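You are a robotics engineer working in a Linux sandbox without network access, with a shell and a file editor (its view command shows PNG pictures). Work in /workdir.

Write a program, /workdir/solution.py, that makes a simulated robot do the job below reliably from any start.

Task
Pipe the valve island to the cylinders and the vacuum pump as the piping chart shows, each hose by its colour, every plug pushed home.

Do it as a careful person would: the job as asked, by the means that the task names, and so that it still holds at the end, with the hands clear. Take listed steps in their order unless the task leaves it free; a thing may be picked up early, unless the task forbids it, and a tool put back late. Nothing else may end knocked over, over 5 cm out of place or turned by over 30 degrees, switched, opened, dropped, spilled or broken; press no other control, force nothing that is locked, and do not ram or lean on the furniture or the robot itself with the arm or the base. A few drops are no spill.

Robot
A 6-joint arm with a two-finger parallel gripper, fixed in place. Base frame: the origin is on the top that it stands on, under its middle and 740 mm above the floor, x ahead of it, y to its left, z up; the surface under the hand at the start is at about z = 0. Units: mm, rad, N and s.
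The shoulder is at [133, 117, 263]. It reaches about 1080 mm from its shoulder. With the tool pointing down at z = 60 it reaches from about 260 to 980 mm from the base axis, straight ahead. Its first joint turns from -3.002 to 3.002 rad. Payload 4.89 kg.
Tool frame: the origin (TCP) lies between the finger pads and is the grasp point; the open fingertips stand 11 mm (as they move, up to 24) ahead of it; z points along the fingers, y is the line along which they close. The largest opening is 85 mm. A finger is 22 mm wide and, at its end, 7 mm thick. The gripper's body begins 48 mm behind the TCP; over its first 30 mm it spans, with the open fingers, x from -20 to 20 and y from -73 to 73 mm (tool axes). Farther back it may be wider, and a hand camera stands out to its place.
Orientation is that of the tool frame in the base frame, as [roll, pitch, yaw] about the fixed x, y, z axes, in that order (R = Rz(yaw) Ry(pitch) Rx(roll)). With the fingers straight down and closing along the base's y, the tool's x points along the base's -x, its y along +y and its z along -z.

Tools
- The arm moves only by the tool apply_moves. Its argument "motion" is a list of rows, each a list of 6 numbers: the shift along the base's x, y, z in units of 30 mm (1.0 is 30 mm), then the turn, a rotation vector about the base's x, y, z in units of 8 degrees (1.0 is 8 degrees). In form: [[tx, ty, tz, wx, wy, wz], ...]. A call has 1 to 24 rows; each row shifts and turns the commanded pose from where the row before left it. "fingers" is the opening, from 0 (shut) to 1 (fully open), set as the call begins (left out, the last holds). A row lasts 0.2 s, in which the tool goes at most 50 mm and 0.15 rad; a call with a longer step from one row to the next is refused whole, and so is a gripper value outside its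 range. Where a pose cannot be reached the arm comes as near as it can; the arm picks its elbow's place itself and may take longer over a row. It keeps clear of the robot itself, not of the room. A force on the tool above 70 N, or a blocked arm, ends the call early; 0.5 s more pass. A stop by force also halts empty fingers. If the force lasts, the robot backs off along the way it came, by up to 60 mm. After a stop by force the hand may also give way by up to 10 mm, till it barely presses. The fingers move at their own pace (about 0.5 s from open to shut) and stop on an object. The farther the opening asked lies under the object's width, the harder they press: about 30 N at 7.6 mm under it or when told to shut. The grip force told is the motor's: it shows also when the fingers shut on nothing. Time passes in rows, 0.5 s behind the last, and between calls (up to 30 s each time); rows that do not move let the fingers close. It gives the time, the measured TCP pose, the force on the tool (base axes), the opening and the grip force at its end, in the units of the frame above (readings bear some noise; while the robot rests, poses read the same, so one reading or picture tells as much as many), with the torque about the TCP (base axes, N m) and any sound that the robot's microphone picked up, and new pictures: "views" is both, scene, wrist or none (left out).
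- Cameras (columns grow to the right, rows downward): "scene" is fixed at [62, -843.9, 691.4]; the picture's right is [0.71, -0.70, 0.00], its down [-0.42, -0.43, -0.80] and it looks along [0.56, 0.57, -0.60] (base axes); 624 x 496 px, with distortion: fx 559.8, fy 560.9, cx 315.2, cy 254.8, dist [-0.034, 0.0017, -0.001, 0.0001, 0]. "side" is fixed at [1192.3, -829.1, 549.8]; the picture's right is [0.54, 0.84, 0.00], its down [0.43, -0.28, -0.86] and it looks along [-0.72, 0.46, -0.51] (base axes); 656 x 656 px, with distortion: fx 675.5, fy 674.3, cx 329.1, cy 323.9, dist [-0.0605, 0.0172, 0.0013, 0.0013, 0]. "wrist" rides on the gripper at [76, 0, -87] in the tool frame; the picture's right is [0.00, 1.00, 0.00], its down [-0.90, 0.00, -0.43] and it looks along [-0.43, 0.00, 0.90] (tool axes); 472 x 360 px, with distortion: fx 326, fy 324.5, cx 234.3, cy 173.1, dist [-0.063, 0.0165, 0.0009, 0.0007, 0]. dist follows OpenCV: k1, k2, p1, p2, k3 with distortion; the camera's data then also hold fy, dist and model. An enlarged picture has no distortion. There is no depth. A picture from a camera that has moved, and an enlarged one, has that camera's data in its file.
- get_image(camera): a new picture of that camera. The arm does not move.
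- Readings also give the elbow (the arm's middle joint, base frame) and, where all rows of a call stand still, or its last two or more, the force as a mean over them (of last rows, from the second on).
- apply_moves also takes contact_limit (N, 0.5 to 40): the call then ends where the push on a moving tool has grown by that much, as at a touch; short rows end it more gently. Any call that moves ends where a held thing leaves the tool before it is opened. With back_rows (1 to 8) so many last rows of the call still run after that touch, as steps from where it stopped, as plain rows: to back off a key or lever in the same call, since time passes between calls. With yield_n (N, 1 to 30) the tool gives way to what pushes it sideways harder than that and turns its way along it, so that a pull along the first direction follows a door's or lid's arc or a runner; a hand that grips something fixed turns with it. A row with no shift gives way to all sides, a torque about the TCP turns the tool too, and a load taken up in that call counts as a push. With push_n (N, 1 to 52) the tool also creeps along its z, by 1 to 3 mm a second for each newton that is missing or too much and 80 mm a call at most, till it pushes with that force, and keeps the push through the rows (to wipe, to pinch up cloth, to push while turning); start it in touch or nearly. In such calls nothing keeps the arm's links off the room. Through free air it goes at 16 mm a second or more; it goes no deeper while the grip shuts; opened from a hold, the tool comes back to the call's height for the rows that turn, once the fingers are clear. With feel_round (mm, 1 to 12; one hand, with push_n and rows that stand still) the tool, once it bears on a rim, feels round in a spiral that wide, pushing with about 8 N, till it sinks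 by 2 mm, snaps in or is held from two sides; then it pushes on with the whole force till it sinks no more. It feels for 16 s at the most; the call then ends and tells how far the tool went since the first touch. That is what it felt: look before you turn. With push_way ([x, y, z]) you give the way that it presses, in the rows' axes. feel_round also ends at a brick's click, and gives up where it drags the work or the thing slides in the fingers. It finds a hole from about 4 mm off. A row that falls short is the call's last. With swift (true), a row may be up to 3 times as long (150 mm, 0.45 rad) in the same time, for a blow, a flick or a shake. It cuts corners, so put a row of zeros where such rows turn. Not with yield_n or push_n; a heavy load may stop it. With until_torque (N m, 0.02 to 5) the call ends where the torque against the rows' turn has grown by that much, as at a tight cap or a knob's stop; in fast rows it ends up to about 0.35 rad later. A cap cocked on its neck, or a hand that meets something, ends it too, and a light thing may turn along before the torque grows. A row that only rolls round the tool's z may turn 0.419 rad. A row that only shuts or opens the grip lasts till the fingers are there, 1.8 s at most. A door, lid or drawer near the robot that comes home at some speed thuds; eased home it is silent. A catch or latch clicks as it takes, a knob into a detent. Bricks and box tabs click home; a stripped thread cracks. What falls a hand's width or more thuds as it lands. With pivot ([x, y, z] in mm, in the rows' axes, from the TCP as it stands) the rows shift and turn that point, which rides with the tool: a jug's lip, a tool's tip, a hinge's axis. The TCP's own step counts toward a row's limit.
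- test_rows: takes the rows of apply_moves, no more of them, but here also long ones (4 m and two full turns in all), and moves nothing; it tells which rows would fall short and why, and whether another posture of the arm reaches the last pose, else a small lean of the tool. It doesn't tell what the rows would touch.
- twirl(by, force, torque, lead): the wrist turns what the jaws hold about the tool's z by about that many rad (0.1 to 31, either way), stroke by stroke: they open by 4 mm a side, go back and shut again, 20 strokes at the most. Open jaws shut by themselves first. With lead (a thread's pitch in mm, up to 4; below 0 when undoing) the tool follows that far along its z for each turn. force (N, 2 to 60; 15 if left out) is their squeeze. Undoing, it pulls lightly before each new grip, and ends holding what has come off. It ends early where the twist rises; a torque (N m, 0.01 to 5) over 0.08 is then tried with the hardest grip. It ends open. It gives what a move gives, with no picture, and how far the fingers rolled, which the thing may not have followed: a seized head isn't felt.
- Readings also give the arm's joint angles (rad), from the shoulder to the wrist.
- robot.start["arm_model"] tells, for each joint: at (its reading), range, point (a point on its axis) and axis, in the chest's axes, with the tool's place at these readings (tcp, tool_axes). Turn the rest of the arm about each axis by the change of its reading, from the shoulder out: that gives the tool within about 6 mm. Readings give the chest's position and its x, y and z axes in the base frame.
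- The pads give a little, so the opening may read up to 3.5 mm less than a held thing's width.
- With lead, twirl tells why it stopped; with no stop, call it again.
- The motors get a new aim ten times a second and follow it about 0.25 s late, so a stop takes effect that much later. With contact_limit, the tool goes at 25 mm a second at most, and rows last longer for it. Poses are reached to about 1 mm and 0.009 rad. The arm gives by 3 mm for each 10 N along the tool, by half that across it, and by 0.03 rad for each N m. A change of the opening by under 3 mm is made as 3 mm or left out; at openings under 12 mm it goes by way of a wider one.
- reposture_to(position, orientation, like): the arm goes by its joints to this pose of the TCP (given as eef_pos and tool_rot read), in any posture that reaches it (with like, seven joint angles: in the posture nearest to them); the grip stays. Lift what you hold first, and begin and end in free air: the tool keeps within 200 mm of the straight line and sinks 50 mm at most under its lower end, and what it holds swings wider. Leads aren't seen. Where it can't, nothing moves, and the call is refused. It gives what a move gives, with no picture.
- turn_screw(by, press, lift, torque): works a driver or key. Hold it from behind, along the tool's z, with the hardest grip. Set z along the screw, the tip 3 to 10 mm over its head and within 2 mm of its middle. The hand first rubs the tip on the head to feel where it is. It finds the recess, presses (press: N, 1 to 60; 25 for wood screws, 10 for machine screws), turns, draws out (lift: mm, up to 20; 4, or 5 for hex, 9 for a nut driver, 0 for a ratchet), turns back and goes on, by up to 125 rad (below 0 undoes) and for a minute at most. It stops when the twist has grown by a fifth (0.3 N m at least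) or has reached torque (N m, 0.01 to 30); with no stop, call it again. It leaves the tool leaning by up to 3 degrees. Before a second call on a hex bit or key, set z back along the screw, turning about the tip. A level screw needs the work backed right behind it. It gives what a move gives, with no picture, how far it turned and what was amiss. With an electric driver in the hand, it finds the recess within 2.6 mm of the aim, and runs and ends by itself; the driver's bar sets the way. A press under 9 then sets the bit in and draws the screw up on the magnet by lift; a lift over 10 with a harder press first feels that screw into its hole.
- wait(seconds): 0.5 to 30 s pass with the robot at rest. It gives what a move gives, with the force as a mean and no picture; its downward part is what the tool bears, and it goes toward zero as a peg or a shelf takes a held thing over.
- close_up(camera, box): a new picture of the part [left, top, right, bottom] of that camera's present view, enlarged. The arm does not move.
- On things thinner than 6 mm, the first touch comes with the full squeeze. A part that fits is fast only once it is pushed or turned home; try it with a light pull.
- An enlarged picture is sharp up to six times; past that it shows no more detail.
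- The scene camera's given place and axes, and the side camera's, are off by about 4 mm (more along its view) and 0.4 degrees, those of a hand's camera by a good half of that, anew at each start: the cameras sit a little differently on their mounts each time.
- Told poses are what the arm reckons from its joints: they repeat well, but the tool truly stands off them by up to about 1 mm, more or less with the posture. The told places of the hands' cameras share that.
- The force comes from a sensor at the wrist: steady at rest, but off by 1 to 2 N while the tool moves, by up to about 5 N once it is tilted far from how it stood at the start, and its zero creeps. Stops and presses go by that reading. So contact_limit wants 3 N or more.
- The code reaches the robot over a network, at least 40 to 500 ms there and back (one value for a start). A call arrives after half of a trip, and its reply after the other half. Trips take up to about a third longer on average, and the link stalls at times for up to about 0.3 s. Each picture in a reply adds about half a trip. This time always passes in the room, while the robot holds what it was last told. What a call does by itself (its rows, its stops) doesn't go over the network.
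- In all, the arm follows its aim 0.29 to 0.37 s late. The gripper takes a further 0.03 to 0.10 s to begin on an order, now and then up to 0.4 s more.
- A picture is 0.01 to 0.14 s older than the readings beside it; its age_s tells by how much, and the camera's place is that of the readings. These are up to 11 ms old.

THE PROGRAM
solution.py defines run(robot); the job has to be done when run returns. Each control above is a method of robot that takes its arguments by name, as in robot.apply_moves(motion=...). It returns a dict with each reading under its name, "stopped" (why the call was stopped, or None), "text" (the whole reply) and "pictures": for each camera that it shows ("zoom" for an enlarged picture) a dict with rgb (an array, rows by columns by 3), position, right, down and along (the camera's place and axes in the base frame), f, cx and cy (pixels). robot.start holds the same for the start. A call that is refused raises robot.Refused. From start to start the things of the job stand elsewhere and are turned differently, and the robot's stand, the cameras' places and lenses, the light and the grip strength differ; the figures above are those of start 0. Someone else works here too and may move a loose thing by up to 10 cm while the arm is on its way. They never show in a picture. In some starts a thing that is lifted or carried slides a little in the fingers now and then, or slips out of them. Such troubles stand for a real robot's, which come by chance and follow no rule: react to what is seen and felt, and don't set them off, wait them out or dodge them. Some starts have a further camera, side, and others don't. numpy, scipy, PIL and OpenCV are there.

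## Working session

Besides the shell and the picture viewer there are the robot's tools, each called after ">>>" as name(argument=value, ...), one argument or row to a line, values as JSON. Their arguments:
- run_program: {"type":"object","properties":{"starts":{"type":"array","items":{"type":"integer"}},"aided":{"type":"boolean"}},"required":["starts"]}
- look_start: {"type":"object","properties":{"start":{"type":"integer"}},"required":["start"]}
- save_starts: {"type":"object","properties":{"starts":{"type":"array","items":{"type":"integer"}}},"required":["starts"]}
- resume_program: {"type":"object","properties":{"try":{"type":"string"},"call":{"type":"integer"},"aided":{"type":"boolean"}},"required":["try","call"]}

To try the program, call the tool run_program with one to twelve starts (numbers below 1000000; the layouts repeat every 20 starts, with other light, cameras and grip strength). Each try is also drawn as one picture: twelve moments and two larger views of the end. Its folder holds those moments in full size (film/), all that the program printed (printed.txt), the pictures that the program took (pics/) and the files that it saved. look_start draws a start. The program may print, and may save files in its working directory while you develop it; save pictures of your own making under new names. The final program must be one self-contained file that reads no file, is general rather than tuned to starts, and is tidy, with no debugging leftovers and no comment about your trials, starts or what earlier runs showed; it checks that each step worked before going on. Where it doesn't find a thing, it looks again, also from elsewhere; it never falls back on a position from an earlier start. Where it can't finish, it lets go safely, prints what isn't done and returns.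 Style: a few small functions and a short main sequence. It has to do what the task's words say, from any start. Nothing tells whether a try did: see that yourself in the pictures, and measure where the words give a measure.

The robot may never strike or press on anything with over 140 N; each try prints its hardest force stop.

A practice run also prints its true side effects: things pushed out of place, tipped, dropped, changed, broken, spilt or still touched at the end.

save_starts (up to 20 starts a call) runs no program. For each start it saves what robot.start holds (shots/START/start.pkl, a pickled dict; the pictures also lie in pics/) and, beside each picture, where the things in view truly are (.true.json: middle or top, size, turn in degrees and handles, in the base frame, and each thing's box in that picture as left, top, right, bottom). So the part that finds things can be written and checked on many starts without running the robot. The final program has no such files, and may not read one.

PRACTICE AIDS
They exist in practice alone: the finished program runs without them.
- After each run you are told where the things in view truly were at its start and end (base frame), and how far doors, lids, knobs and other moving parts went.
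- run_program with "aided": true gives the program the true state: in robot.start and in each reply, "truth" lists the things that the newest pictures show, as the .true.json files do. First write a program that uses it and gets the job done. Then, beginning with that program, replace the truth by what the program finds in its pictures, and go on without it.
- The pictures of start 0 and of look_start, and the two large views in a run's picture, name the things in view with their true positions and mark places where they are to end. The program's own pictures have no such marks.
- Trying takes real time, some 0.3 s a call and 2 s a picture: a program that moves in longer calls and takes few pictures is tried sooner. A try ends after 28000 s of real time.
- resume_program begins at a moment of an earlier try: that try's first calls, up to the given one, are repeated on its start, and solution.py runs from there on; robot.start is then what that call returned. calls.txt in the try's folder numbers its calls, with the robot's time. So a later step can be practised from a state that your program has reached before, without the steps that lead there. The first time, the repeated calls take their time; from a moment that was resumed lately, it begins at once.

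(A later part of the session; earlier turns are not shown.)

```bash
cd /workdir && ls . dev runs && cat dev/p4_act.py
```

```text
.:
dev
log.txt
pics
runs
shots
solution.py
start0
tmp

dev:
aided.py
base.py
build.sh
data.py
debug.py
ed.py
ev.sh
geo.py
lib.py
mont.py
p1_core.py
p2_row.py
p3_plugs.py
p4_act.py
probe.py
reach.py
row.py
rows.pkl
show.py
sum.py
t_find.py
t_hand.py
t_ins.py
t_insp.py
t_meas.py

runs:
002_start1
003_start1
004_start1
005_start0
005_start10
005_start17
005_start19
005_start6
005_start9
006_start6
007_start2
007_start9
008_start0
008_start10
008_start12
008_start13
008_start15
008_start16
008_start17
008_start6
009_start1
009_start13
009_start14
009_start16
009_start18
009_start8


# ---------------------------------------------------------------- taking a plug

def survey(arm, colour, ports):
    """Looks along the table for a hose's loose plugs; gives (plug, port) pairs, the one to do first in front."""
    found = []
    middle = np.mean([PORT_X[port] for port in ports])
    stops = sorted(range(-340, 341, 170), key=lambda x: abs(x - middle))
    for tilt, x in product((30, 55), [middle] + stops[1:]):
        table = TableMap(arm.look_at(np.array([x, -170 if tilt == 30 else -110, 0]), 330, tilt=tilt), arm.used_ports)
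        for plug in table.find_plugs(colour):
            hose = table.trace(plug, 250)
            beside_base = np.linalg.norm((turn(arm.frame[2]) @ plug.middle + arm.frame)[:2]) < 230 and colour == 'black'
            if plug.fit > 0.6 and len(hose) > 6 and not beside_base and all(np.linalg.norm(plug.middle - other.middle) > 14 for _, other in found):
                found.append((plug.middle[0] / 2 - (hose[-1][1] - plug.yaw), plug))
        if sum(plug.fit > 0.66 for _, plug in found) >= len(ports):
            break
    found = sorted(found, key=lambda entry: -entry[1].fit)[:len(ports)]
    plugs = [plug for _, plug in sorted(found, key=lambda entry: entry[0])]
    if len(plugs) < 2:
        return [(plug, min(ports, key=lambda port: abs(PORT_X[port] - plug.middle[0]))) for plug in plugs]
    pairs = list(zip(plugs, ports))
    return pairs if np.mean([plug.middle[0] for plug in plugs]) > middle else pairs[::-1]


def measure_plug(arm, view, plug):
    """A plug with its height and pitch, for it may rest on other hoses; as it was where its edges do not show."""
    axes = turn(plug.yaw)
    close = arm.close_up(view, plug.middle + grid((-18, 18), (-36, 40), 0) @ axes.T)
    guesses = (close.at_height(close.project(plug.middle), z) for z in (9, 20, 31, 42))
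    middle, (yaw, pitch), fit = max((fit_plug(close, guess, axes, 6) for guess in guesses), key=lambda fit: fit[2])
    if fit < 0.42:
        return plug
    return plug._replace(middle=np.maximum(middle, [-np.inf, -np.inf, BODY_RADIUS]), yaw=plug.yaw + yaw, pitch=pitch)


def look_closely(arm, plug):
    """A map from right above a plug, and the plug as found in it; its fit is 0 where it does not show."""
    for _ in range(2):
        table = TableMap(arm.look_at(plug.middle + turn(plug.yaw) @ [0, -20, 0], 205, plug.yaw), arm.used_ports)
        seen = min(table.find_plugs(plug.colour), key=lambda other: np.linalg.norm(other.middle - plug.middle), default=None)
        if seen is None or np.linalg.norm(seen.middle - plug.middle) > 20:
            return table, plug._replace(fit=0)
        if abs((seen.yaw - plug.yaw + 180) % 360 - 180) < 40:
            break
        plug = seen
    return table, measure_plug(arm, table.view, seen)


def reachable_grip(arm, place, yaw, opening, tilts, clearance):
    """A pose in which the fingertips stand on both sides of a place, this far over the table, or None."""
    for roll, tilt in product((0, -8, 8, -15, 15), tilts):
        sin, cos = np.sin(np.radians(tilt)), np.cos(np.radians(tilt))
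        lean = (opening / 2 + 7) * np.tan(np.radians(abs(roll)))
        offset = [0, 9.5 - 23 * sin - 11 * cos, 23 * cos + 11 * sin + clearance + lean - place[2]]
        pose = pose_of(place + turn(yaw, 0, roll) @ offset, yaw, tilt, roll)
        if hand_is_clear(pose, opening, arm.used_ports) and arm.can_go(*arm.way_to(pose)):
            return pose
    return None


def plan_body_grip(arm, table, plug, tolerance):
    """The pose and the opening with which to take a plug that lies free, or None."""
    lying, hanging, bodies = table.clutter(plug)
    at = plug.middle, plug.yaw
    if not plug.fit or table.area(lying, *at, 4, (-21, 25), plug.middle[2] + 5) > tolerance:
        return None
    for opening in (29, 23):
        reach = opening / 2 + 8
        if table.area(bodies, *at, reach, (-20, 12)) + table.area(hanging, *at, reach - 2, (-30, 12), HANGING_Z) < tolerance:
            tilts, clearance = ((15, 30), 4.5) if table.area(lying, *at, reach, (-16, 8), 4) > 20 else ((30, 20, 10), 1.5)
            pose = reachable_grip(arm, *at, opening, tilts, max(clearance, plug.middle[2] - 13))
            if pose is not None:
                return pose, opening
    return None


def plan_hose_grip(arm, table, plug):
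    """A grip on the hose behind a plug, its heading, and the side from which to come in past hanging hoses."""
    lying, hanging, _ = table.clutter(plug)
    choices = []
    for (index, (place, yaw)), step in product(list(enumerate(table.trace(plug, 150)))[4:], (0, -14, 14, -27, 27)):
        side = turn(yaw) @ [step, 0, 0]
        if step == 0 or -165 < place[1] < -85:
            crowd = table.area(lying, place, yaw, 17, (-16, 12), 4) + table.area(hanging, place + side, yaw, 19, (-20, 12), HANGING_Z)
            choices.append((crowd + 3 * abs(index - 6) + abs(step), place * [1, 1, 0] + 3 * UP, yaw, side))
    for _, place, yaw, side in sorted(choices, key=lambda choice: choice[0])[:10]:
        grip = reachable_grip(arm, place, (yaw + 90) % 180 - 90, 16, (10, 0, 25, -15), 0.8)
        if grip is not None:
            return grip, yaw, side
    return None


def take(arm, pose, opening, widths, side=np.zeros(3)):
    """Comes down into a grip, from the given side, and shuts; tells whether a thing of the right width is held."""
    arm.go(*arm.way_to(shifted(pose, side), 90)[:2], opening=opening)
    arm.go(shifted(pose, side + 9 * UP), shifted(pose, 9 * UP), pose, contact_limit=8)
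    if np.linalg.norm((arm.pose - pose)[:3] / [3, 3, 7]) < 1:
        arm.go(opening=0)
        if widths[0] < arm.width < widths[1]:
            return True
        arm.go(opening=opening)
    arm.shift(60 * UP, pace=15)
    return False


def draw_out(arm, by):
    """Draws what is held along the table, then lifts it; tells whether it came freely."""
    low = shifted(arm.pose, 7 * UP)
    return arm.go(low, shifted(low, by), shifted(low, by + 65 * UP), contact_limit=8)


def put_down(arm, pose):
    """Lays what is held down at a pose, or short of it where its hose snags, and leaves it there."""
    arm.go(*arm.way_to(pose, 85)[:2], contact_limit=6)
    arm.shift((pose[2] - arm.pose[2]) * UP, contact_limit=5)
    arm.go(opening=arm.width + 10)
    arm.shift(65 * UP, pace=15)


def free_places(table, plug, yaw, port):
    """Places on the table for a plug, from the best on: uncluttered, in view, and near the plug and its port."""
    lying, hanging, _ = table.clutter(plug)

    def cost(place):
        unseen = 1 - table.view.sample(place + grid((-20, 20), (-20, 20), 0), table.seen).mean()
        crowd = table.area(lying, place, yaw, 33, (-35, 35)) + table.area(hanging, place, yaw, 45, (-35, 35), HANGING_Z)
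        return crowd + 300 * unseen + np.linalg.norm(place - plug.middle) + 1.5 * abs(place[0] - PORT_X[port])

    return sorted(grid(plug.middle[0] + np.arange(-120, 121, 10), range(-160, -69, 10), plug.middle[2]).reshape(-1, 3), key=cost)


def move_by_hose(arm, table, plug, port):
    """Takes a plug that is hemmed in by its hose and lays it at a free place; tells whether it did."""
    plan = plan_hose_grip(arm, table, plug)
    if plan is None:
        return False
    grip, heading, side = plan
    swing = np.clip(np.clip(plug.yaw, -50, 50) - plug.yaw, -70, 70)
    ends = (pose_of(place - turn(swing) @ (plug.middle - grip[:3]), grip[3] + swing, *grip[4:])
            for place in free_places(table, plug, plug.yaw + swing, port))
    end = next((end for end in ends if hand_is_clear(end, 16, arm.used_ports) and arm.can_go(grip, shifted(end, 80 * UP), end)), None)
    if end is None or not take(arm, grip, 16, (1.5, 8), side):
        return False
    draw_out(arm, side + turn(heading) @ [0, -20, 0] + [0, min(0, -55 - plug.middle[1]), 0])
    put_down(arm, shifted(end, 3 * UP))
    return True


# ---------------------------------------------------------------- plugging in

def plug_in_hand(arm, view, colour, hold):
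    """Measures how the plug sits: its middle and axes in the tool's frame, or None where it is lost or askew."""
    tcp, axes = arm.pose[:3], tool_axes(*arm.pose[3:])
    guess, guess_axes = tcp + axes @ hold[0], axes @ hold[1]
    close = arm.close_up(view, guess + grid((-14, 14), (-30, 36), 0) @ guess_axes.T)
    middle, angles, fit = fit_plug(close, guess, guess_axes, 6)
    plug_axes = guess_axes @ turn(*angles)
    if fit < 0.35 or colour_at(view, middle + grid(range(-6, 7, 3), range(-10, 9, 3), 6) @ plug_axes.T) != colour:
        return None
    held = (middle - tcp) @ axes
    arm.side_errors.append(arm.mount_error[0] - held[1])
    arm.mount_error[0] = np.median(arm.side_errors)
    return held * [1, 0, 1], axes.T @ plug_axes


def press_from_behind(arm, port, gap):
    """Pushes a plug that stands out of its port home, with the fingers astride its ferrule."""
    for roll in (0, -10, -20, -30, -40):
        pose = pose_of(port_place(port) + turn(roll=roll) @ [0, HOME_Y - BODY_HALF - gap - 19, 17], 0, 10, roll)
        above = shifted(pose, turn(roll=roll) @ [0, 0, 45])
        if arm.can_go(*arm.way_to(above), pose):
            arm.go(*arm.way_to(above), opening=28)
            if arm.go(pose, contact_limit=6):
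                arm.go(opening=13.5)
                arm.shift([0, gap + 22, 0], pace=2, contact_limit=32)
                arm.shift([0, -3, 0], opening=28)
            arm.go(above, pace=15)
            return


def push_home(arm, port, home):
    """Feeds the plug into a port, pushes it until it snaps and lets go; False where it misses the port."""
    arm.heard('snap')
    arm.go(shifted(home, [0, -19, 0]), contact_limit=8)
    arm.go(shifted(home, [0, -3, 0]), contact_limit=15)
    if arm.pose[1] < home[1] - 10 or arm.width < 16:
        return False
    arm.shift([0, 28, 0], pace=2, contact_limit=26)
    arm.go(opening=28)
    arm.shift(-45 * tool_axes(*arm.pose[3:])[:, 2], pace=15)
    if not arm.heard('snap'):
        press_from_behind(arm, port, 7)
    return True


def plug_in(arm, colour, port, hold):
    """Carries the held plug to its port and pushes it home; tells whether it was left in the port."""
    def holding_at(offset, axes):
        return pose_of(port_place(port) + offset - axes @ hold[0], *angles_of(axes))

    for roll in (0, -10, -20, -30, -40, 10, 20):
        before = holding_at([0, -70, 15], tool_axes(roll=roll))
        if arm.can_go(*arm.way_to(before), holding_at([0, 5, 0], turn(roll=roll) @ hold[1].T)):
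            break
    else:
        return False
    way = arm.way_to(before, 100)
    for lift in (0, 0, -2, 2):
        if not arm.go(*way, contact_limit=9, views='wrist') or arm.width < 16:
            return False
        hold = plug_in_hand(arm, arm.view(), colour, hold)
        if hold is None:
            return False
        ring = find_ring(arm.view(), port)
        if ring is not None:
            arm.frame[:2] += turn(arm.frame[2])[:2, 0] * (arm.view().at_height(ring, PORT_Z)[0] - PORT_X[port])
        home = holding_at([0, HOME_Y, lift], turn(roll=roll) @ hold[1].T)
        if not hand_is_clear(shifted(home, [0, -2, 0]), 19):
            return False
        if push_home(arm, port, home):
            return True
        way = [shifted(arm.pose, [0, -15, 0]), before]
    arm.go(*way, pace=15)
    return False


def fetch(arm, plug, port, grip, opening):
    """Takes a plug by its body and plugs it in, or else lays it back; tells whether it is in."""
    if not take(arm, grip, opening, (17, 20.5)):
        return False
    pose = arm.pose
    hold = (plug.middle - pose[:3]) @ tool_axes(*pose[3:]) * [1, 0, 1], tool_axes(tilt=pose[4] - plug.pitch).T
    back = np.array([0, min(0, -72 - plug.middle[1]), 0])
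    if draw_out(arm, back) and plug_in(arm, plug.colour, port, hold):
        arm.used_ports[port] = plug.colour
    elif arm.width > 3:
        put_down(arm, shifted(pose, back))
    return port in arm.used_ports


def connect(arm, colour, ports):
    """Puts a hose's loose plugs into its open ports, freeing them first where they are hemmed in."""
    misses = hemmed = choice = 0
    for _ in range(10):
        if arm.heard('pop'):
            inspect(arm)
        open_ports = [port for port in ports if port not in arm.used_ports]
        pairs = survey(arm, colour, open_ports) if open_ports else []
        if not pairs:
            return
        plug, port = pairs[choice % len(pairs)]
        table, plug = look_closely(arm, plug)
        grip = plan_body_grip(arm, table, plug, 25 + 20 * hemmed ** 2) if misses < 2 else None
        if grip:
            misses, hemmed = 0 if fetch(arm, plug, port, *grip) else misses + 1, 0
        else:
            misses, hemmed = 0, hemmed + 1
            choice += not move_by_hose(arm, table, plug, port)


# ---------------------------------------------------------------- checking the work

def gap_at(view, port, colour):
    """How far a plug of this colour stands out of its home in a port, or None where none is seen."""
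    home = port_place(port) + [0, HOME_Y, 0]
    middle = fit_plug(view, home, np.eye(3), 1)[0]
    body, hose = grid(range(-6, 7, 3), range(-10, 9, 3), 6), grid((-1, 0, 1), range(-30, -25), 0)
    return home[1] - middle[1] if colour_at(view, middle + body) == colour_at(view, middle + hose) == colour else None


def inspect(arm):
    """Looks at the used ports, strikes off empty ones and presses loose plugs; gives those with their plug home."""
    gaps = {}
    for ports, tilt in product(('AB', '12345', 'CDE'), (45, 32)):
        unsure = [port for port in ports if port in arm.used_ports and gaps.get(port) is None]
        if unsure:
            view = arm.look_at(np.mean([port_place(port) for port in unsure], 0) + [0, -15, 0], 210, tilt=tilt)
        for port in unsure:
            gaps[port] = gap_at(view, port, arm.used_ports[port])
            if (gaps[port] or 0) < LOOSE and find_ring(view, port, 3) is not None:
                del arm.used_ports[port], gaps[port]
    gaps = {port: gap for port, gap in gaps.items() if gap is not None}
    for port, gap in gaps.items():
        if gap >= LOOSE:
            press_from_behind(arm, port, gap)
    return {port for port, gap in gaps.items() if gap < LOOSE}


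def stand_clear(arm):
    """Lays down what the hand may still hold and raises it."""
    if 3 < arm.width < 22:
        put_down(arm, pose_of([arm.pose[0], min(arm.pose[1], -110), 27], *arm.pose[3:]))
    arm.shift(max(0, 250 - arm.pose[2]) * UP)


def run(robot):
    arm, done = Arm(robot), set()
    try:
        find_ports(arm)
        piping = read_chart(arm)
        hoses = {colour: [port for port in piping if piping[port] == colour] for colour in COLOURS}
        for _ in range(4):
            for colour in sorted(hoses, key=lambda colour: max(abs(PORT_X[port]) for port in hoses[colour])):
                connect(arm, colour, hoses[colour])
            done = inspect(arm)
            if len(done) == len(PORT_X):
                break
    except (Unfinished, robot.Refused) as problem:
        print('Stopped:', problem)
    stand_clear(arm)
    if len(done) < len(PORT_X):
        print('Not done: no plug is seen home in', ', '.join(port for port in PORT_X if port not in done))
```

```bash
cd /workdir && cat dev/p1_core.py dev/p2_row.py
```

```text
"""Pipes the valve island to the cylinders and the vacuum pump.

Lengths are in mm and angles in degrees. Once the row of blocks is found, all
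places are in its frame: the origin on the table under port 3, x along the row,
y into the ports and z up.
"""
from collections import namedtuple
from itertools import product

import cv2
import numpy as np
from scipy.optimize import least_squares, minimize
from scipy.spatial.transform import Rotation

# The parts' dimensions.
PORT_X = {'A': -270, 'B': -190, '1': -90, '2': -45, '3': 0, '4': 45, '5': 90,
          'C': 180, 'D': 250, 'E': 330}
PORT_Z = 50.0
BODY_HALF, BODY_RADIUS, STEM, CHAMFER, FERRULE = 14.0, 9.0, 13.0, 1.5, 8.0
HOME_Y = -14.5          # the middle of a plug's body when it is home
LOOSE = 2.7             # a plug that stands this much farther out has not snapped in
HANGING_Z = 35          # about the height at which a hose hangs in front of its port

UP = np.array([0.0, 0.0, 1.0])
FULL_OPENING = 85.0


class Unfinished(Exception):
    """A step could not be done."""


# ---------------------------------------------------------------- geometry

def turn(yaw=0.0, tilt=0.0, roll=0.0):
    """Tilt about x, then roll about y, then yaw about z."""
    return Rotation.from_euler('ZYX', [yaw, roll, tilt], degrees=True).as_matrix()


def tool_axes(yaw=0.0, tilt=30.0, roll=0.0):
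    """The tool pointing down, camera toward the heading, fingers tilted toward it."""
    return turn(yaw, tilt, roll) @ np.array([[0, 1, 0], [1, 0, 0], [0, 0, -1.0]])


def angles_of(axes):
    """The yaw, tilt and roll that give these tool axes."""
    yaw, roll, tilt = Rotation.from_matrix(axes @ tool_axes(tilt=0).T).as_euler('ZYX', degrees=True)
    return yaw, tilt, roll


def grid(xs, ys, zs):
    """Points indexed by z, y and x; axes of length one are dropped."""
    z, y, x = np.meshgrid(zs, ys, xs, indexing='ij')
    return np.stack([x, y, z], -1).squeeze().astype(float)


def port_place(port):
    return np.array([PORT_X[port], 0.0, PORT_Z])


class View:
    """A picture and its camera, placed in the given frame."""

    def __init__(self, picture, frame=(0, 0, 0), mount_error=np.zeros(6)):
        self.picture = picture
        self.rgb = np.asarray(picture['rgb'], np.float32)
        axes = np.array([picture['right'], picture['down'], picture['along']], float)
        position = picture['position'] + mount_error[:3] @ axes
        self.position = (position - [frame[0], frame[1], 0]) @ turn(frame[2])
        self.axes = Rotation.from_rotvec(mount_error[3:], degrees=True).as_matrix() @ axes @ turn(frame[2])
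        self.focal = np.array([picture['f'], picture.get('fy', picture['f'])])
        self.middle = np.array([picture['cx'], picture['cy']])
        self.dist = np.array(picture.get('dist', np.zeros(5)), float)

    def project(self, points):
        local = (np.asarray(points) - self.position) @ self.axes.T
        depth = np.maximum(local[..., 2], 1.0)
        x, y = np.clip(local[..., 0] / depth, -2, 2), np.clip(local[..., 1] / depth, -2, 2)
        k1, k2, p1, p2, k3 = self.dist
        r2 = x * x + y * y
        radial = 1 + r2 * (k1 + r2 * (k2 + r2 * k3))
        bent = [x * radial + 2 * p1 * x * y + p2 * (r2 + 2 * x * x),
                y * radial + 2 * p2 * x * y + p1 * (r2 + 2 * y * y)]
        return np.stack(bent, -1) * self.focal + self.middle

    def at_height(self, pixel, z):
        """The point at height z that a pixel shows."""
        bent = (np.asarray(pixel, float) - self.middle) / self.focal
        ray = np.append(cv2.undistortPoints(bent.reshape(1, 1, 2), np.eye(3), self.dist), 1) @ self.axes
        return self.position + ray * (z - self.position[2]) / ray[2]

    def sample(self, points, image=None):
        """The image's values at a two-dimensional array of points; 0 outside of it."""
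        pixels = self.project(points).astype(np.float32)
        return cv2.remap(self.rgb if image is None else image, pixels, None, cv2.INTER_LINEAR)


def pose_of(position, yaw=0.0, tilt=30.0, roll=0.0):
    return np.array([*position, yaw, tilt, roll], float)


def shifted(pose, by):
    return pose + np.append(by, np.zeros(3))


def hand_is_clear(pose, opening, used_ports=()):
    """Whether the hand keeps off the blocks and the chart, and from under the plugs in used ports."""
    half = opening / 2
    tips, joints, knuckles = (grid(np.linspace(-x, x, 4), (-y, y), z) for x, y, z in
                              ((11, half + 7, 23), (12, half + 13, -15), (20, min(half + 45, 73), -48)))
    parts = [np.linspace(tips, joints, 5), np.linspace(joints, knuckles, 5),
             grid((-40, 0, 40), (-45, 45), (-80, -160)),
             grid((68, 98), (-14, 14), (-84, -114)), grid(-58, (-22, 22), (-72, -108))]
    x, y, z = (pose[:3] + np.vstack([part.reshape(-1, 3) for part in parts]) @ tool_axes(*pose[3:]).T).T
    meets = (x > -314) & (x < 364) & (y > 0) & (z < 124) | (y > 95) & (z < 285)
    for port in used_ports:
        meets |= (abs(x - PORT_X[port]) < 12) & (y > -42) & (z < 62)
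    return not meets.any()


# ---------------------------------------------------------------- the arm

class Arm:
    """The robot's controls and readings in the row's frame. A pose is x, y, z, yaw, tilt, roll."""

    def __init__(self, robot):
        self.robot, self.reply = robot, robot.start
        self.frame, self.mount_error = np.zeros(3), np.zeros(6)
        self.sounds, self.side_errors, self.used_ports = '', [], {}
        self.camera = (self.view().position - self.pose[:3]) @ tool_axes(*self.pose[3:])
        self.camera_axes = self.view().axes @ tool_axes(*self.pose[3:])

    @property
    def pose(self):
        axes = turn(-self.frame[2]) @ Rotation.from_euler('xyz', self.reply['tool_rot']).as_matrix()
        return pose_of((np.array(self.reply['eef_pos']) - [*self.frame[:2], 0]) @ turn(self.frame[2]), *angles_of(axes))

    @property
    def width(self):
        return self.reply['width']

    def heard(self, sound):
        """Whether a sound was heard since it was last asked for."""
        found = sound in self.sounds
        self.sounds = self.sounds.replace(sound, '')
        return found

    def reaches(self, pose):
        """Whether a pose leaves the elbow bent and the last joint inside its range."""
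        axes = turn(self.frame[2]) @ tool_axes(*pose[3:])
        wrist = turn(self.frame[2]) @ pose[:3] + [*self.frame[:2], 0] - 242 * axes[:, 2] - [60, 0, 263]
        swing = np.arctan2(wrist[1], wrist[0]) - np.arcsin(min(1, 134 / np.hypot(*wrist[:2])))
        across = np.array([-np.sin(swing), np.cos(swing), 0])
        link = np.cross(axes[:, 2], across)
        link /= np.linalg.norm(link)
        stretch = np.linalg.norm(wrist - 134 * across - 100 * link)
        return 140 < stretch < 805 and link @ axes[:, 0] < np.cos(np.radians(12))

    def rows(self, poses, pace, swing):
        """The rows that lead through poses, by at most pace mm and swing degrees each."""
        way = [self.pose]
        for pose in poses:
            gap = pose - way[-1]
            count = int(max(np.linalg.norm(gap[:3]) / pace, abs(gap[3:]).sum() / swing)) + 1
            way += list(np.linspace(way[-1], pose, count + 1)[1:])
        to_base = turn(self.frame[2])
        twists = [Rotation.from_matrix(turn(*b[3:]) @ turn(*a[3:]).T).as_rotvec(degrees=True) for a, b in zip(way, way[1:])]
        return np.hstack([np.diff(way, axis=0)[:, :3] @ to_base.T / 30, twists @ to_base.T / 8]).tolist()

    def can_go(self, *poses):
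        return all(map(self.reaches, poses[-2:])) and 'short' not in self.robot.test_rows(motion=self.rows(poses, 300, 45))['text']

    def go(self, *poses, pace=40.0, opening=None, **options):
        """Goes through poses, if any, and settles; tells whether nothing stopped it."""
        rows = (self.rows(poses, pace, 8) if poses else []) + [[0.0] * 6]
        if opening is not None:
            options['fingers'] = opening / FULL_OPENING
        views = options.pop('views', 'none')
        while rows:
            self.reply = self.robot.apply_moves(motion=rows[:24], views='none' if rows[24:] else views, **options)
            self.sounds += str(self.reply.get('heard', ''))
            if self.reply['stopped'] or 'out of reach' in self.reply['text']:
                return False
            rows = rows[24:]
        return True

    def shift(self, by, **options):
        return self.go(shifted(self.pose, by), **options)

    def way_to(self, pose, height=110.0):
        """The way to a pose by a height at which the hand passes over the hoses."""
        return [shifted(end, max(0, height - end[2]) * UP) for end in (self.pose, pose)] + [pose]

    def view(self):
        """The hand camera's picture of the last move, or a new one."""
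        pictures = self.reply.get('pictures') or self.robot.get_image(camera='wrist')['pictures']
        return View(pictures['wrist'], self.frame, self.mount_error)

    def close_up(self, view, points):
        """A new, enlarged picture of the part of a hand camera's view that holds the points."""
        pixels = np.clip(view.project(points).reshape(-1, 2), 0, view.rgb.shape[1::-1])
        box = [int(value) for value in (*pixels.min(0), *pixels.max(0))]
        return View(self.robot.close_up(camera='wrist', box=box)['pictures']['zoom'], self.frame, self.mount_error)

    def look_at(self, target, distance, yaw=0.0, tilt=30.0):
        """Aims the empty hand's camera at a point, turned as near to yaw as the arm reaches."""
        for roll, swerve in product((0, -15, 15, -30, -45), (0, -20, 20, -40, 40, -60, 60, -85, 85, -120)):
            angles = np.clip(yaw + swerve, -100, 100), tilt, roll
            pose = pose_of(target - tool_axes(*angles) @ (self.camera + distance * self.camera_axes[2]), *angles)
            if hand_is_clear(pose, FULL_OPENING) and self.can_go(*self.way_to(pose)):
                self.go(*self.way_to(pose), opening=FULL_OPENING, views='wrist')
                return self.view()
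        raise Unfinished('the hand camera cannot be brought to look there')


# ---------------------------------------------------------------- finding the ports

def guess_row(view):
    """The frame (x, y, yaw) at which the blocks' colours best fit a picture, and the fit from 0 to 1."""
    rgb = cv2.GaussianBlur(view.rgb, (0, 0), 1)
    level = rgb.mean(2) / np.percentile(rgb.mean(2), 90)
    navy = ((rgb[..., 2] - rgb[..., 0]) / (rgb.sum(2) + 30) > 0.08) & (level < 0.5)
    heights = (10, 35, 80)
    expected = [(navy, grid(np.linspace(-114, 114, 9), 0, heights)),
                (~navy & (level < 0.42), grid((-304, -255, -205, -156, 151, 215, 279, 306, 354), 0, heights)),
                (level > 0.55, np.vstack([grid(range(-300, 360, 50), -25, 0), grid(range(-90, 91, 45), 20, 107)]))]
    expected = [(cv2.GaussianBlur(np.float32(mask), (0, 0), 1.5), points.reshape(-1, 3)) for mask, points in expected]

    def best_near(frame, step, yaws):
        shifts = grid(np.arange(-6, 7) * step, np.arange(-6, 7) * step, 0).reshape(-1, 1, 3) + [*frame[:2], 0]
        fits = np.array([np.mean([view.sample(shifts + points @ turn(frame[2] + yaw).T, mask).mean(1)
                                  for mask, points in expected], 0) for yaw in yaws])
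        i, j = np.unravel_index(fits.argmax(), fits.shape)
        return np.append(shifts[j, 0, :2], frame[2] + yaws[i]), fits[i, j]

    density = cv2.GaussianBlur(np.float32(navy), (0, 0), 8)
    guesses = [(np.zeros(3), 0.0)]
    for row, column in np.argwhere((density == cv2.dilate(density, np.ones((41, 41)))) & (density > 0.2))[:40]:
        frame = view.at_height((column, row), PORT_Z) * [1, 1, 0]
        if np.linalg.norm(frame) < 1100:
            for step, yaws in ((15, range(-180, 180, 5)), (4, range(-5, 6)), (1, np.linspace(-1, 1, 7))):
                frame, fit = best_near(frame, step, yaws)
            guesses.append((frame, fit))
    return max(guesses, key=lambda guess: guess[1])


def ring_match(view, port, span):
    """Places on the face within span of a port, and how well a port's ring fits at each."""
    steps = np.arange(-span - 12, span + 12.1, 0.5)
    face = port_place(port) + grid(steps, 0, steps)
    radius = np.hypot(*np.mgrid[-24:25, -24:25]) / 2
    ring = cv2.GaussianBlur(np.float32((radius > 4.9) & (radius < 8.5)), (0, 0), 1.2)
    match = cv2.matchTemplate(view.sample(face).min(2), ring, cv2.TM_CCOEFF_NORMED)
    seen = cv2.erode(view.sample(face, np.ones(view.rgb.shape[:2], np.float32)), np.ones((41, 41)))
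    return face[24:-24, 24:-24], match * (seen[24:-24, 24:-24] > 0.99)


def find_ring(view, port, span=8):
    """The pixel at the middle of a port's ring, or None."""
    places, match = ring_match(view, port, span)
    if match.max() < 0.7:
        return None
    weights = np.maximum(match - 0.9 * match.max(), 0)
    return view.project(np.tensordot(weights, places, 2) / weights.sum())


def centre_on_rings(arm, view):
    """Shifts the frame onto the pattern of rings; tells whether the picture shows that pattern."""
    matches = {port: ring_match(view, port, 60) for port in 'B12345C'}
    votes = sum(cv2.dilate(np.maximum(match - 0.5, 0), np.ones((13, 13))) for _, match in matches.values())
    votes = cv2.GaussianBlur(votes, (0, 0), 3)
    place = matches['3'][0].reshape(-1, 3)[votes.argmax()]
    arm.frame[:2] += (turn(arm.frame[2]) @ view.at_height(view.project(place), PORT_Z))[:2]
    return votes.max() > 1.0


def calibrate(arm, pictures):
    """Fits the row's frame and the hand camera's mount error to the rings; tells whether they agree."""
    for span in (12, 5):
        views = [View(picture, arm.frame, arm.mount_error) for picture in pictures]
        rings = [{port: find_ring(view, port, span) for port in PORT_X} for view in views]
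        rings = [{port: pixel for port, pixel in found.items() if pixel is not None} for found in rings]
        if min(map(len, rings)) < 3:
            return False

        def misfit(values):
            views = [View(picture, values[:3], values[3:]) for picture in pictures]
            errors = [(view.project(port_place(port)) - pixel) / 0.4
                      for view, found in zip(views, rings) for port, pixel in found.items()]
            return np.concatenate(errors + [values[3:6] / 2.5, values[6:] / 0.3])

        fit = least_squares(misfit, np.append(arm.frame, arm.mount_error), loss='soft_l1')
        arm.frame, arm.mount_error = fit.x[:3], fit.x[3:]
    return np.median(abs(fit.fun)) < 2


def room_views(arm):
    """Views in the base frame: those of the fixed cameras, then the hand camera's from around the base."""
    for camera in ('scene', 'side'):
        if camera in arm.robot.start['pictures']:
            yield View(arm.robot.start['pictures'][camera])
    for bearing in (-35, -60, -10, 15, 40):
        arm.frame = np.zeros(3)
        arm.go(*arm.way_to(pose_of(turn(bearing) @ [620, 0, 420], tilt=45), 350), views='both')
        yield from (View(picture) for picture in arm.reply['pictures'].values())


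def find_ports(arm):
    """Sets the arm's frame to the row of ports."""
    for view in room_views(arm):
        frame, fit = guess_row(view)
        if fit < 0.65:
            continue
        arm.frame, arm.mount_error = frame, np.zeros(6)
        arm.go(*arm.way_to(pose_of([0, -170, 350]), 350))
        first = arm.look_at(port_place('3'), 300, tilt=60)
        if centre_on_rings(arm, first) and calibrate(arm, [first.picture]):
            others = [arm.look_at(port_place('3') - [0, before, 0], distance, yaw, tilt) for before, distance, yaw, tilt
                      in ((40, 200, 35, 50), (70, 160, 0, 30), (40, 200, -45, 55))]
            if calibrate(arm, [view.picture for view in [first] + others]):
                return
    raise Unfinished('the ports were not found')
```

```bash
cd /workdir && cat dev/p3_plugs.py dev/debug.py dev/build.sh dev/ed.py dev/sum.py dev/ev.sh dev/show.py
```

```text
# ---------------------------------------------------------------- seeing colours and the chart

COLOURS = ('red', 'green', 'blue', 'yellow', 'black')


def balanced(view):
    """A picture's colours, scaled so that its light parts are a white of 1."""
    rgb = cv2.GaussianBlur(view.rgb, (0, 0), 0.7) + 4
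    light = rgb.min(2)
    return rgb / np.median(rgb[light >= np.percentile(light, 70)], axis=0)


def colour_masks(view):
    """For each hose colour, how surely each pixel has it, from 0 to 1."""
    rgb = balanced(view)
    r, g, b = np.log(rgb).transpose(2, 0, 1)
    leads = {'red': r - np.maximum(g, b) - 0.45,
             'green': g - np.maximum(r, b) - 0.2,
             'blue': b - np.maximum(r, g) - 0.27,
             'yellow': np.minimum(np.minimum(r, g) - b - 0.4, 0.5 - abs(r - g))}
    masks = {colour: np.clip(0.5 + lead / 0.2, 0, 1) for colour, lead in leads.items()}
    grey = rgb.max(2)
    backdrop = cv2.blur(cv2.morphologyEx(grey, cv2.MORPH_CLOSE, np.ones((65, 65))), (31, 31))
    dark = np.clip(0.5 + (0.57 - grey / np.clip(backdrop, 0.6, 1.1)) / 0.15, 0, 1)
    masks['black'] = dark * (1 - cv2.dilate(np.max(list(masks.values()), 0), np.ones((5, 5))))
    return masks


def colour_at(view, points):
    """The hose colour that a picture shows at most of these points, or None."""
    shares = {colour: view.sample(points, mask).mean() for colour, mask in colour_masks(view).items()}
    shares['black'] = 0.5 * (np.median(view.sample(points, balanced(view))) < 0.62)
    return max(shares, key=shares.get) if max(shares.values()) >= 0.5 else None


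def chart_dots(view):
    """The round dots at which the chart's lines end, as (column, row, colour) from left to right."""
    dots = []
    around = np.linspace(0, 2 * np.pi, 32, endpoint=False)
    for colour, mask in colour_masks(view).items():
        mask = np.uint8(cv2.resize(mask, None, fx=3, fy=3) > 0.5)
        radius = cv2.GaussianBlur(cv2.distanceTransform(mask, cv2.DIST_L2, 5), (0, 0), 1.5)
        for row, column in np.argwhere((radius == cv2.dilate(radius, np.ones((31, 31)))) & (radius > 8) & (radius < 24)):
            circle = [column, row] + 2 * radius[row, column] * np.c_[np.cos(around), np.sin(around)]
            if cv2.remap(mask, np.float32([circle]), None, cv2.INTER_NEAREST).mean() < 0.27:
                dots.append((column, row, colour))
    return sorted(dots)


def piping_in(view):
    """Each port's hose colour, from the chart's line of ten dots, or None."""
    dots = chart_dots(view)
    for (x0, y0, _), (x1, y1, _) in product(dots, dots):
        if x1 > x0 + 400:
            line = [colour for x, y, colour in dots if x0 <= x <= x1 and abs(y0 + (y1 - y0) * (x - x0) / (x1 - x0) - y) < 9]
            if len(line) == 10 and set(line[2:7]) == set(line[:2] + line[7:]) == set(COLOURS):
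                return dict(zip(PORT_X, line))
    return None


def read_chart(arm):
    """Looks at the chart behind the row; gives each port's hose colour."""
    for (distance, tilt), x in product(((340, 65), (300, 72), (400, 60)), (0, -100, 100, -200, 200)):
        piping = piping_in(arm.look_at(np.array([x, 130, 150]), distance, tilt=tilt))
        if piping:
            return piping
    raise Unfinished('the piping chart could not be read')


# ---------------------------------------------------------------- seeing plugs and hoses

Plug = namedtuple('Plug', 'colour middle yaw fit pitch', defaults=[0.0])


class TableMap:
    """The hoses and loose plugs in a picture taken from above with the fingers wide open."""

    def __init__(self, view, used_ports):
        self.view, self.masks, self.connected = view, colour_masks(view), set(used_ports.values())
        height, width = view.rgb.shape[:2]
        finger = np.array([[0, 0.74], [0.14, 0.62], [0.22, 0.58], [0.3, 0.6], [0.3, 0.8], [0.2, 1], [0, 1]])
        fingers = [finger * [width, height], ([1, 0] + finger * [-1, 1]) * [width, height]]
        blocks = [view.project(grid((x, x + 52), (-1.5, 80), (0, 60, 120))) for x in range(-313, 363, 52)]
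        self.seen = 1 - self.outline(fingers + blocks)
        self.seen[[0, -1]] = self.seen[:, [0, -1]] = 0
        in_ports = self.outline([view.project(port_place(port) + grid((-11, 11), (-38, 0), (-9, 9))) for port in used_ports])
        self.masks = {colour: mask * self.seen * (1 - in_ports) for colour, mask in self.masks.items()}

    def outline(self, pixel_groups):
        mask = np.zeros(self.view.rgb.shape[:2], np.float32)
        for pixels in pixel_groups:
            cv2.fillConvexPoly(mask, cv2.convexHull(np.int32(pixels).reshape(-1, 2)), 1)
        return mask

    def find_plugs(self, colour):
        """The two best fits of a plug's outline: a body, a gap at the ferrule, then the hose."""
        x, y, _ = np.moveaxis(grid(range(-14, 15), range(-40, 41), 0), -1, 0)
        body = (abs(x) < BODY_RADIUS) & (abs(y) < BODY_HALF)
        border = ((abs(x) > BODY_RADIUS) | (abs(y) > BODY_HALF)) & (abs(y) < 20) & ((abs(x) > 5) | (colour != 'black'))
        hose, ahead = (abs(x) < 3) & (y < -24), (abs(x) < 3) & (y > 29)
        template = np.float32(sum(weight * part / part.sum()
                                  for weight, part in ((0.8, body), (-0.6, border), (0.2, hose), (-0.1, ahead))))
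        table = grid(range(-620, 620, 2), range(-340, 60, 2), 11)
        filled = cv2.GaussianBlur(self.view.sample(table, self.masks[colour]), (0, 0), 3.5)
        fits, likely = [], self.masks[colour] + 0.4 * (1 - self.seen)
        for spot, yaw in product(table[(filled == cv2.dilate(filled, np.ones((9, 9)))) & (filled > 0.45) & (filled < 0.99)],
                                 range(-180, 180, 3)):
            patch = spot + grid(range(-32, 33), range(-58, 59), 0) @ turn(yaw).T
            match = cv2.matchTemplate(self.view.sample(patch, likely), template, cv2.TM_CCORR)
            for row, column in np.argwhere((match == cv2.dilate(match, np.ones((11, 11)))) & (match > 0.52)):
                fits.append(Plug(colour, patch[row + 40, column + 14] - 2 * UP, yaw, match[row, column]))
        plugs = []
        for plug in sorted(fits, key=lambda plug: -plug.fit):
            if all(max(abs((plug.middle - other.middle) @ turn(other.yaw))[:2] / [15, 24]) > 1 for other in plugs):
                plugs.append(plug)
        return plugs[:2]

    def trace(self, plug, length):
        """Places and headings along the hose behind a plug, every 5 mm as far as it is seen."""
        others = np.max([mask for colour, mask in self.masks.items() if colour != plug.colour], 0)
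        support = np.maximum(self.masks[plug.colour], 0.4 * others)
        path = [(plug.middle + turn(plug.yaw) @ [0, -25, -3], plug.yaw)]
        bends = np.arange(-24, 25, 3)
        for _ in range(length // 5):
            place, yaw = path[-1]
            feelers = np.array([grid((-2, 0, 2), range(-15, -2, 2), 0).reshape(-1, 3) @ turn(yaw + bend).T for bend in bends])
            fits = self.view.sample(place + feelers, support).mean(1) - abs(bends) / 400
            if fits.max() < 0.3:
                break
            yaw += bends[fits.argmax()]
            path.append((place + turn(yaw) @ [0, -5, 0], yaw))
        return path

    def clutter(self, plug):
        """Masks of what is in a plug's way: hoses that lie, hoses that hang from a port, and other plugs."""
        own = [place + grid((-6, 6), (-6, 6), 0) @ turn(yaw).T for place, yaw in self.trace(plug, 170)]
        own = self.outline(map(self.view.project, own + [plug.middle + grid((-12, 12), (-25, 27), (-5, 9)) @ turn(plug.yaw).T]))
        masks = {colour: mask * (1 - own * (colour in (plug.colour, 'black'))) for colour, mask in self.masks.items()}
        lying, hanging = (np.max([mask * ((colour in self.connected) == hangs) for colour, mask in masks.items()], 0)
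                          for hangs in (False, True))
        size = int(13 * self.view.focal[0] / np.linalg.norm(self.view.position - plug.middle))
        disc = cv2.getStructuringElement(cv2.MORPH_ELLIPSE, (size, size))
        return lying, hanging, np.max([cv2.morphologyEx(mask, cv2.MORPH_OPEN, disc) for mask in masks.values()], 0)

    def area(self, mask, place, yaw, across, along, z=9):
        """A mask's area in square mm, at height z, within a width to both sides of a place and a range along it."""
        points = place * [1, 1, 0] + grid(np.arange(-across, across + 0.1), np.arange(*along), z) @ turn(yaw).T
        return (self.view.sample(points, mask) > 0.7).sum()


def plug_edges(eyes, rolls):
    """Points on the edges that a rolled plug shows to each eye, and the directions across them, in its own axes."""
    facing = np.arctan2(eyes[:, :1], eyes[:, 2:])
    facet = np.pi / 4
    first_corner = (np.radians(rolls) + facet / 2 - facing) % facet

    def around(angles, y, radius=None):
        if radius is None:
            radius = BODY_RADIUS / np.cos((angles - first_corner) % facet - facet / 2)
        return np.stack(np.broadcast_arrays(radius * np.sin(facing + angles), y, radius * np.cos(facing + angles)), -1)

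    def skyline(angles, y, radius=None):
        return around(np.where((eyes[:, 1:2] - y) * y > 0, np.pi - angles, angles), y, radius)

    flanks = np.array([-1.52, 1.52])
    along = [around(first_corner + facet * np.arange(-2, 2), y) for y in np.linspace(-12, 13, 8)]
    along += [around(flanks, y, 4) for y in np.linspace(18, 25, 6)] + [around(flanks, y, 7.75 + y / 8) for y in (-19, -21)]
    along += [around(flanks, BODY_HALF + STEM - CHAMFER * part, 2.6 + 1.4 * part) for part in (0.2, 0.4, 0.6, 0.8)]
    across = [around(np.linspace(-1.1, 1.1, 12), y) for y in (-BODY_HALF, BODY_HALF)]
    across += [skyline(np.array([-1.1, -0.9, -0.7, 0.7, 0.9, 1.1]), BODY_HALF),
               skyline(np.linspace(-0.8, 0.8, 12), BODY_HALF + STEM, 2.6),
               around(np.linspace(-0.8, 0.8, 6), BODY_HALF + STEM - CHAMFER, 4),
               around(np.linspace(-0.5, 0.5, 8), -BODY_HALF - FERRULE, 5)]
    along, across = np.hstack(along), np.hstack(across)
    normals = [np.broadcast_to(around(np.pi / 2, 0, 1), along.shape), np.broadcast_to([0, 1, 0], across.shape)]
    return np.hstack([along, across]), np.hstack(normals)


def fit_plug(view, middle, axes, reach):
    """Fits a plug's edges near a guessed pose; gives its middle, its yaw and pitch off the guess, and the fit."""
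    ray = view.position - middle
    pixel, ways = np.linalg.norm(ray) / view.focal[0], np.array([axes[:, 0], axes[:, 1], ray / (ray @ axes[:, 2])])
    coarse, fine = ((blur, cv2.GaussianBlur(np.sqrt(view.rgb), (0, 0), blur / pixel)) for blur in np.maximum([0.3, 0.18], 0.7 * pixel))

    def contrast(poses, blur, image):
        turned = axes @ Rotation.from_euler('ZX', poses[:, 3:5], degrees=True).as_matrix()
        places = middle + poses[:, None, :3] @ ways
        points, normals = plug_edges(((view.position - places) @ turned)[:, 0], poses[:, 5:])
        sides = [view.sample(places + (points + side * normals) @ turned.transpose(0, 2, 1), image) for side in (-blur, blur)]
        step = np.linalg.norm(sides[0] - sides[1], axis=-1)
        return (step / (step + 2)).mean(1) - abs(poses[:, 2:5]) @ [0.003, 0.001, 0.001]

    sideways = np.array(list(product(np.arange(-3, 3.1, 0.3), [0], [0], (-3, 0, 3), [0], range(-21, 22, 3))))
    lengthways = np.array(list(product([0], np.arange(-12, 8, 0.4), np.linspace(-1, 1, 9) * reach, [0], np.linspace(-3, 3, 13) * reach, [0])))
    pose = np.zeros(6)
    for steps in (sideways, lengthways, sideways, lengthways / 3):
        pose = pose + steps[contrast(pose + steps, *coarse).argmax()]
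    fit = minimize(lambda pose: -contrast(pose[None], *fine)[0], pose, method='Nelder-Mead',
                   options={'initial_simplex': pose + np.eye(7, 6) * [0.2, 0.2, 0.7, 1, 1.5, 2], 'xatol': 0.05})
    return middle + fit.x[:3] @ ways, fit.x[3:5], -fit.fun


# ---- development wrapper
import pickle, time, traceback
def log(*a):
    with open('log.txt', 'a') as f: print(*a, file=f)
np.set_printoptions(precision=1, suppress=True, linewidth=200)
class Spy:
    def __init__(s, robot):
        s._r = robot; s.start = robot.start; s.Refused = robot.Refused; s.n = 0; s.arm = None; s.truth = robot.start.get('truth')
    def __getattr__(s, name):
        def call(**kw):
            r = getattr(s._r, name)(**kw); s.n += 1
            who = [f.name for f in traceback.extract_stack()[:-1] if f.name not in ('g', 'go', 'shift', 'view', '<listcomp>', '<genexpr>', 'can_go')][-2:]
            if r.get('truth'): s.truth = r['truth']
            if name == 'test_rows':
                if 'short' in r['text']: log('  #%d' % s.n, '/'.join(who), 'TEST', r['text'][:160].replace('\n', ' '))
            elif 'eef_pos' in r:
                old, s.arm.reply = s.arm.reply, r; p = s.arm.pose; s.arm.reply = old
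                log('  #%d' % s.n, '/'.join(who), r['time'], p, 'F', r['contact_force'], 'w', r['width'], (r['stopped'] or '')[:40], r.get('heard', ''), 'OUT-OF-REACH' if 'out of reach' in r['text'] else '')
            for c, pic in (r.get('pictures') or {}).items():
                d = dict(pic); d['rgb'] = cv2.imencode('.png', d['rgb'])[1]
                rr = r if 'eef_pos' in r else s.arm.reply
                pickle.dump(dict(pic=d, frame=s.arm.frame.copy(), mount=s.arm.mount_error.copy(), used=dict(s.arm.used_ports), who=who, truth=r.get('truth'), reply={k: rr[k] for k in ('eef_pos', 'tool_rot', 'width', 'contact_force')}), open('v%03d_%s.pkl' % (s.n, c), 'wb'))
            return r
        return call
_init = Arm.__init__
def _spy_init(self, robot):
    robot.arm = self; _init(self, robot)
Arm.__init__ = _spy_init
def _short(x):
    if isinstance(x, (Arm, View, TableMap)): return '.'
    if isinstance(x, np.ndarray) and x.size > 6: return '[..]'
    if isinstance(x, (float, np.floating)): return '%.2f' % x
    if isinstance(x, (tuple, list)): return '(' + ' '.join(_short(v) for v in x[:6]) + ')' if len(x) < 8 else '(..)'
    if isinstance(x, dict): return '{..}' if 'rgb' in x else '{' + ' '.join('%s:%s' % (k, _short(v)) for k, v in x.items()) + '}'
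    return str(x)[:80]
def _trace(name):
    owner = TableMap if hasattr(TableMap, name) else None
    f = getattr(owner, name) if owner else globals().get(name)
    if f is None: return
    def g(*a, **k):
        if name == 'connect': log('==', _short(a))
        try: r = f(*a, **k)
        except Exception as e:
            log(name, _short(a), 'RAISED', repr(e)); raise
        if name == 'areas' and traceback.extract_stack()[-2].name != 'plan_body_grip': return r
        if name != 'connect': log(name, _short(a[:2] if name == 'fit_plug' else a[4:] if name == 'areas' else a), '->', _short(r))
        if name == 'calibrate': log('   frame', np.round(a[0].frame, 2).tolist(), 'mount', np.round(a[0].mount_error, 2).tolist())
        return r
    if owner: setattr(owner, name, g)
    else: globals()[name] = g
for _n in 'guess_row centre_on_rings calibrate read_chart survey look_closely plan_body_grip plan_hose_grip take draw_out put_down move_by_hose fit_plug plug_in_hand push_home plug_in gap_at press_from_behind inspect connect'.split(): _trace(_n)
_run = run
def run(robot):
    t = time.process_time()
    _run(Spy(robot)); log('cpu', time.process_time() - t)
cd /workdir/dev; cat p1_core.py p2_row.py p3_plugs.py p4_act.py > lib.py
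if [ "$1" = final ]; then cp lib.py ../solution.py; else cat lib.py debug.py > ../solution.py; fi
cd ..; python -c "import solution" && wc -l solution.py
class Ed:
    def __init__(s,f): s.f='/workdir/dev/'+f; s.s=open(s.f).read()
    def rep(s,a,b):
        assert a in s.s, a
        s.s=s.s.replace(a,b); open(s.f,'w').write(s.s)
    def cut(s,a,b,new):
        i=s.s.index(a); j=s.s.index(b,i) if b else len(s.s)
        s.s=s.s[:i]+new+s.s[j:]; open(s.f,'w').write(s.s)
import sys,glob,re
for run in sorted(glob.glob('/workdir/runs/'+sys.argv[1]+'*'),key=lambda r:int(r.split('start')[1])):
    t=open(run+'/log.txt').read(); c=lambda p:len(re.findall(p,t,re.M))
    last=re.findall(r'^  #(\d+) \S+ ([\d.]+) ',t,re.M)[-1]
    ev=dict(snap=c(' snap'),pop=c(' pop'),thud=c('thud'),hosemove=c('^move_by_hose.*True'),hosefail=c('^move_by_hose.*False'),takefail=c('^take.*False'),snag=c('^draw_out.*False'),lost=c('^plug_in_hand.*None'),miss=c('^push_home.*False'),infail=c(r'^plug_in .*False'),press=c('^press_from'),insp=c('^inspect'),left=c('left the'),oor=c('OUT-OF'),unseen=c(r'^look_closely.* 0 0.00\)\)$'),nogap=c('^gap_at.*None'))
    print(run.split('/')[-1],*last,' '.join('%s=%d'%kv for kv in ev.items() if kv[1]))
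# condensed event log: ev.sh run [from] [count]
awk '/^  #/{n=$1; if ($0 ~ /pop|thud|left the|OUT-OF/) print; next} {print n, $0}' /workdir/runs/$1/log.txt | grep -v 'fit_plug\|draw_out.*True\|plug_in_hand.*)$\|take.*True\|push_home.*True\|gap_at.*-> -\?[01]\.\|calibrate\|frame\|guess_row\|centre_on\|read_chart\| areas\| survey.*-> ((' | sed -E 's/\(\. (\. )?/(/g; s/ +9\. ?\]/]/g; s/\.[0-9]?([] ])/\1/g; s/ +/ /g; s/plan_body_grip.*->/   grip/; s/plan_hose_grip.*->/   hosegrip/; s/move_by_hose.*->/   hosemove/; s/look_closely.*->/look/; s/\(\[[^]]*\] \[\.\]\)//' | tail -n +${2:-1} | head -${3:-200} | cut -c1-150
# show.py run cols scale n n n ...  (nearest wrist/zoom picture at or after call n)
from data import *
import lib as S
run=glob.glob('/workdir/runs/'+sys.argv[1])[0]; fs=sorted(glob.glob(run+'/v*.pkl'),key=lambda f:int(f.split('/v')[-1].split('_')[0])); ims=[];names=[]
for n in sys.argv[4:]:
    f=next(f for f in fs if int(f.split('/v')[-1].split('_')[0])>=int(n)); d=load(f,S); ims.append(bgr(d)); names.append(d['name']+' '+d['who'][0])
mont(ims,int(sys.argv[2]),'/workdir/tmp/m.png',names,float(sys.argv[3]))
```

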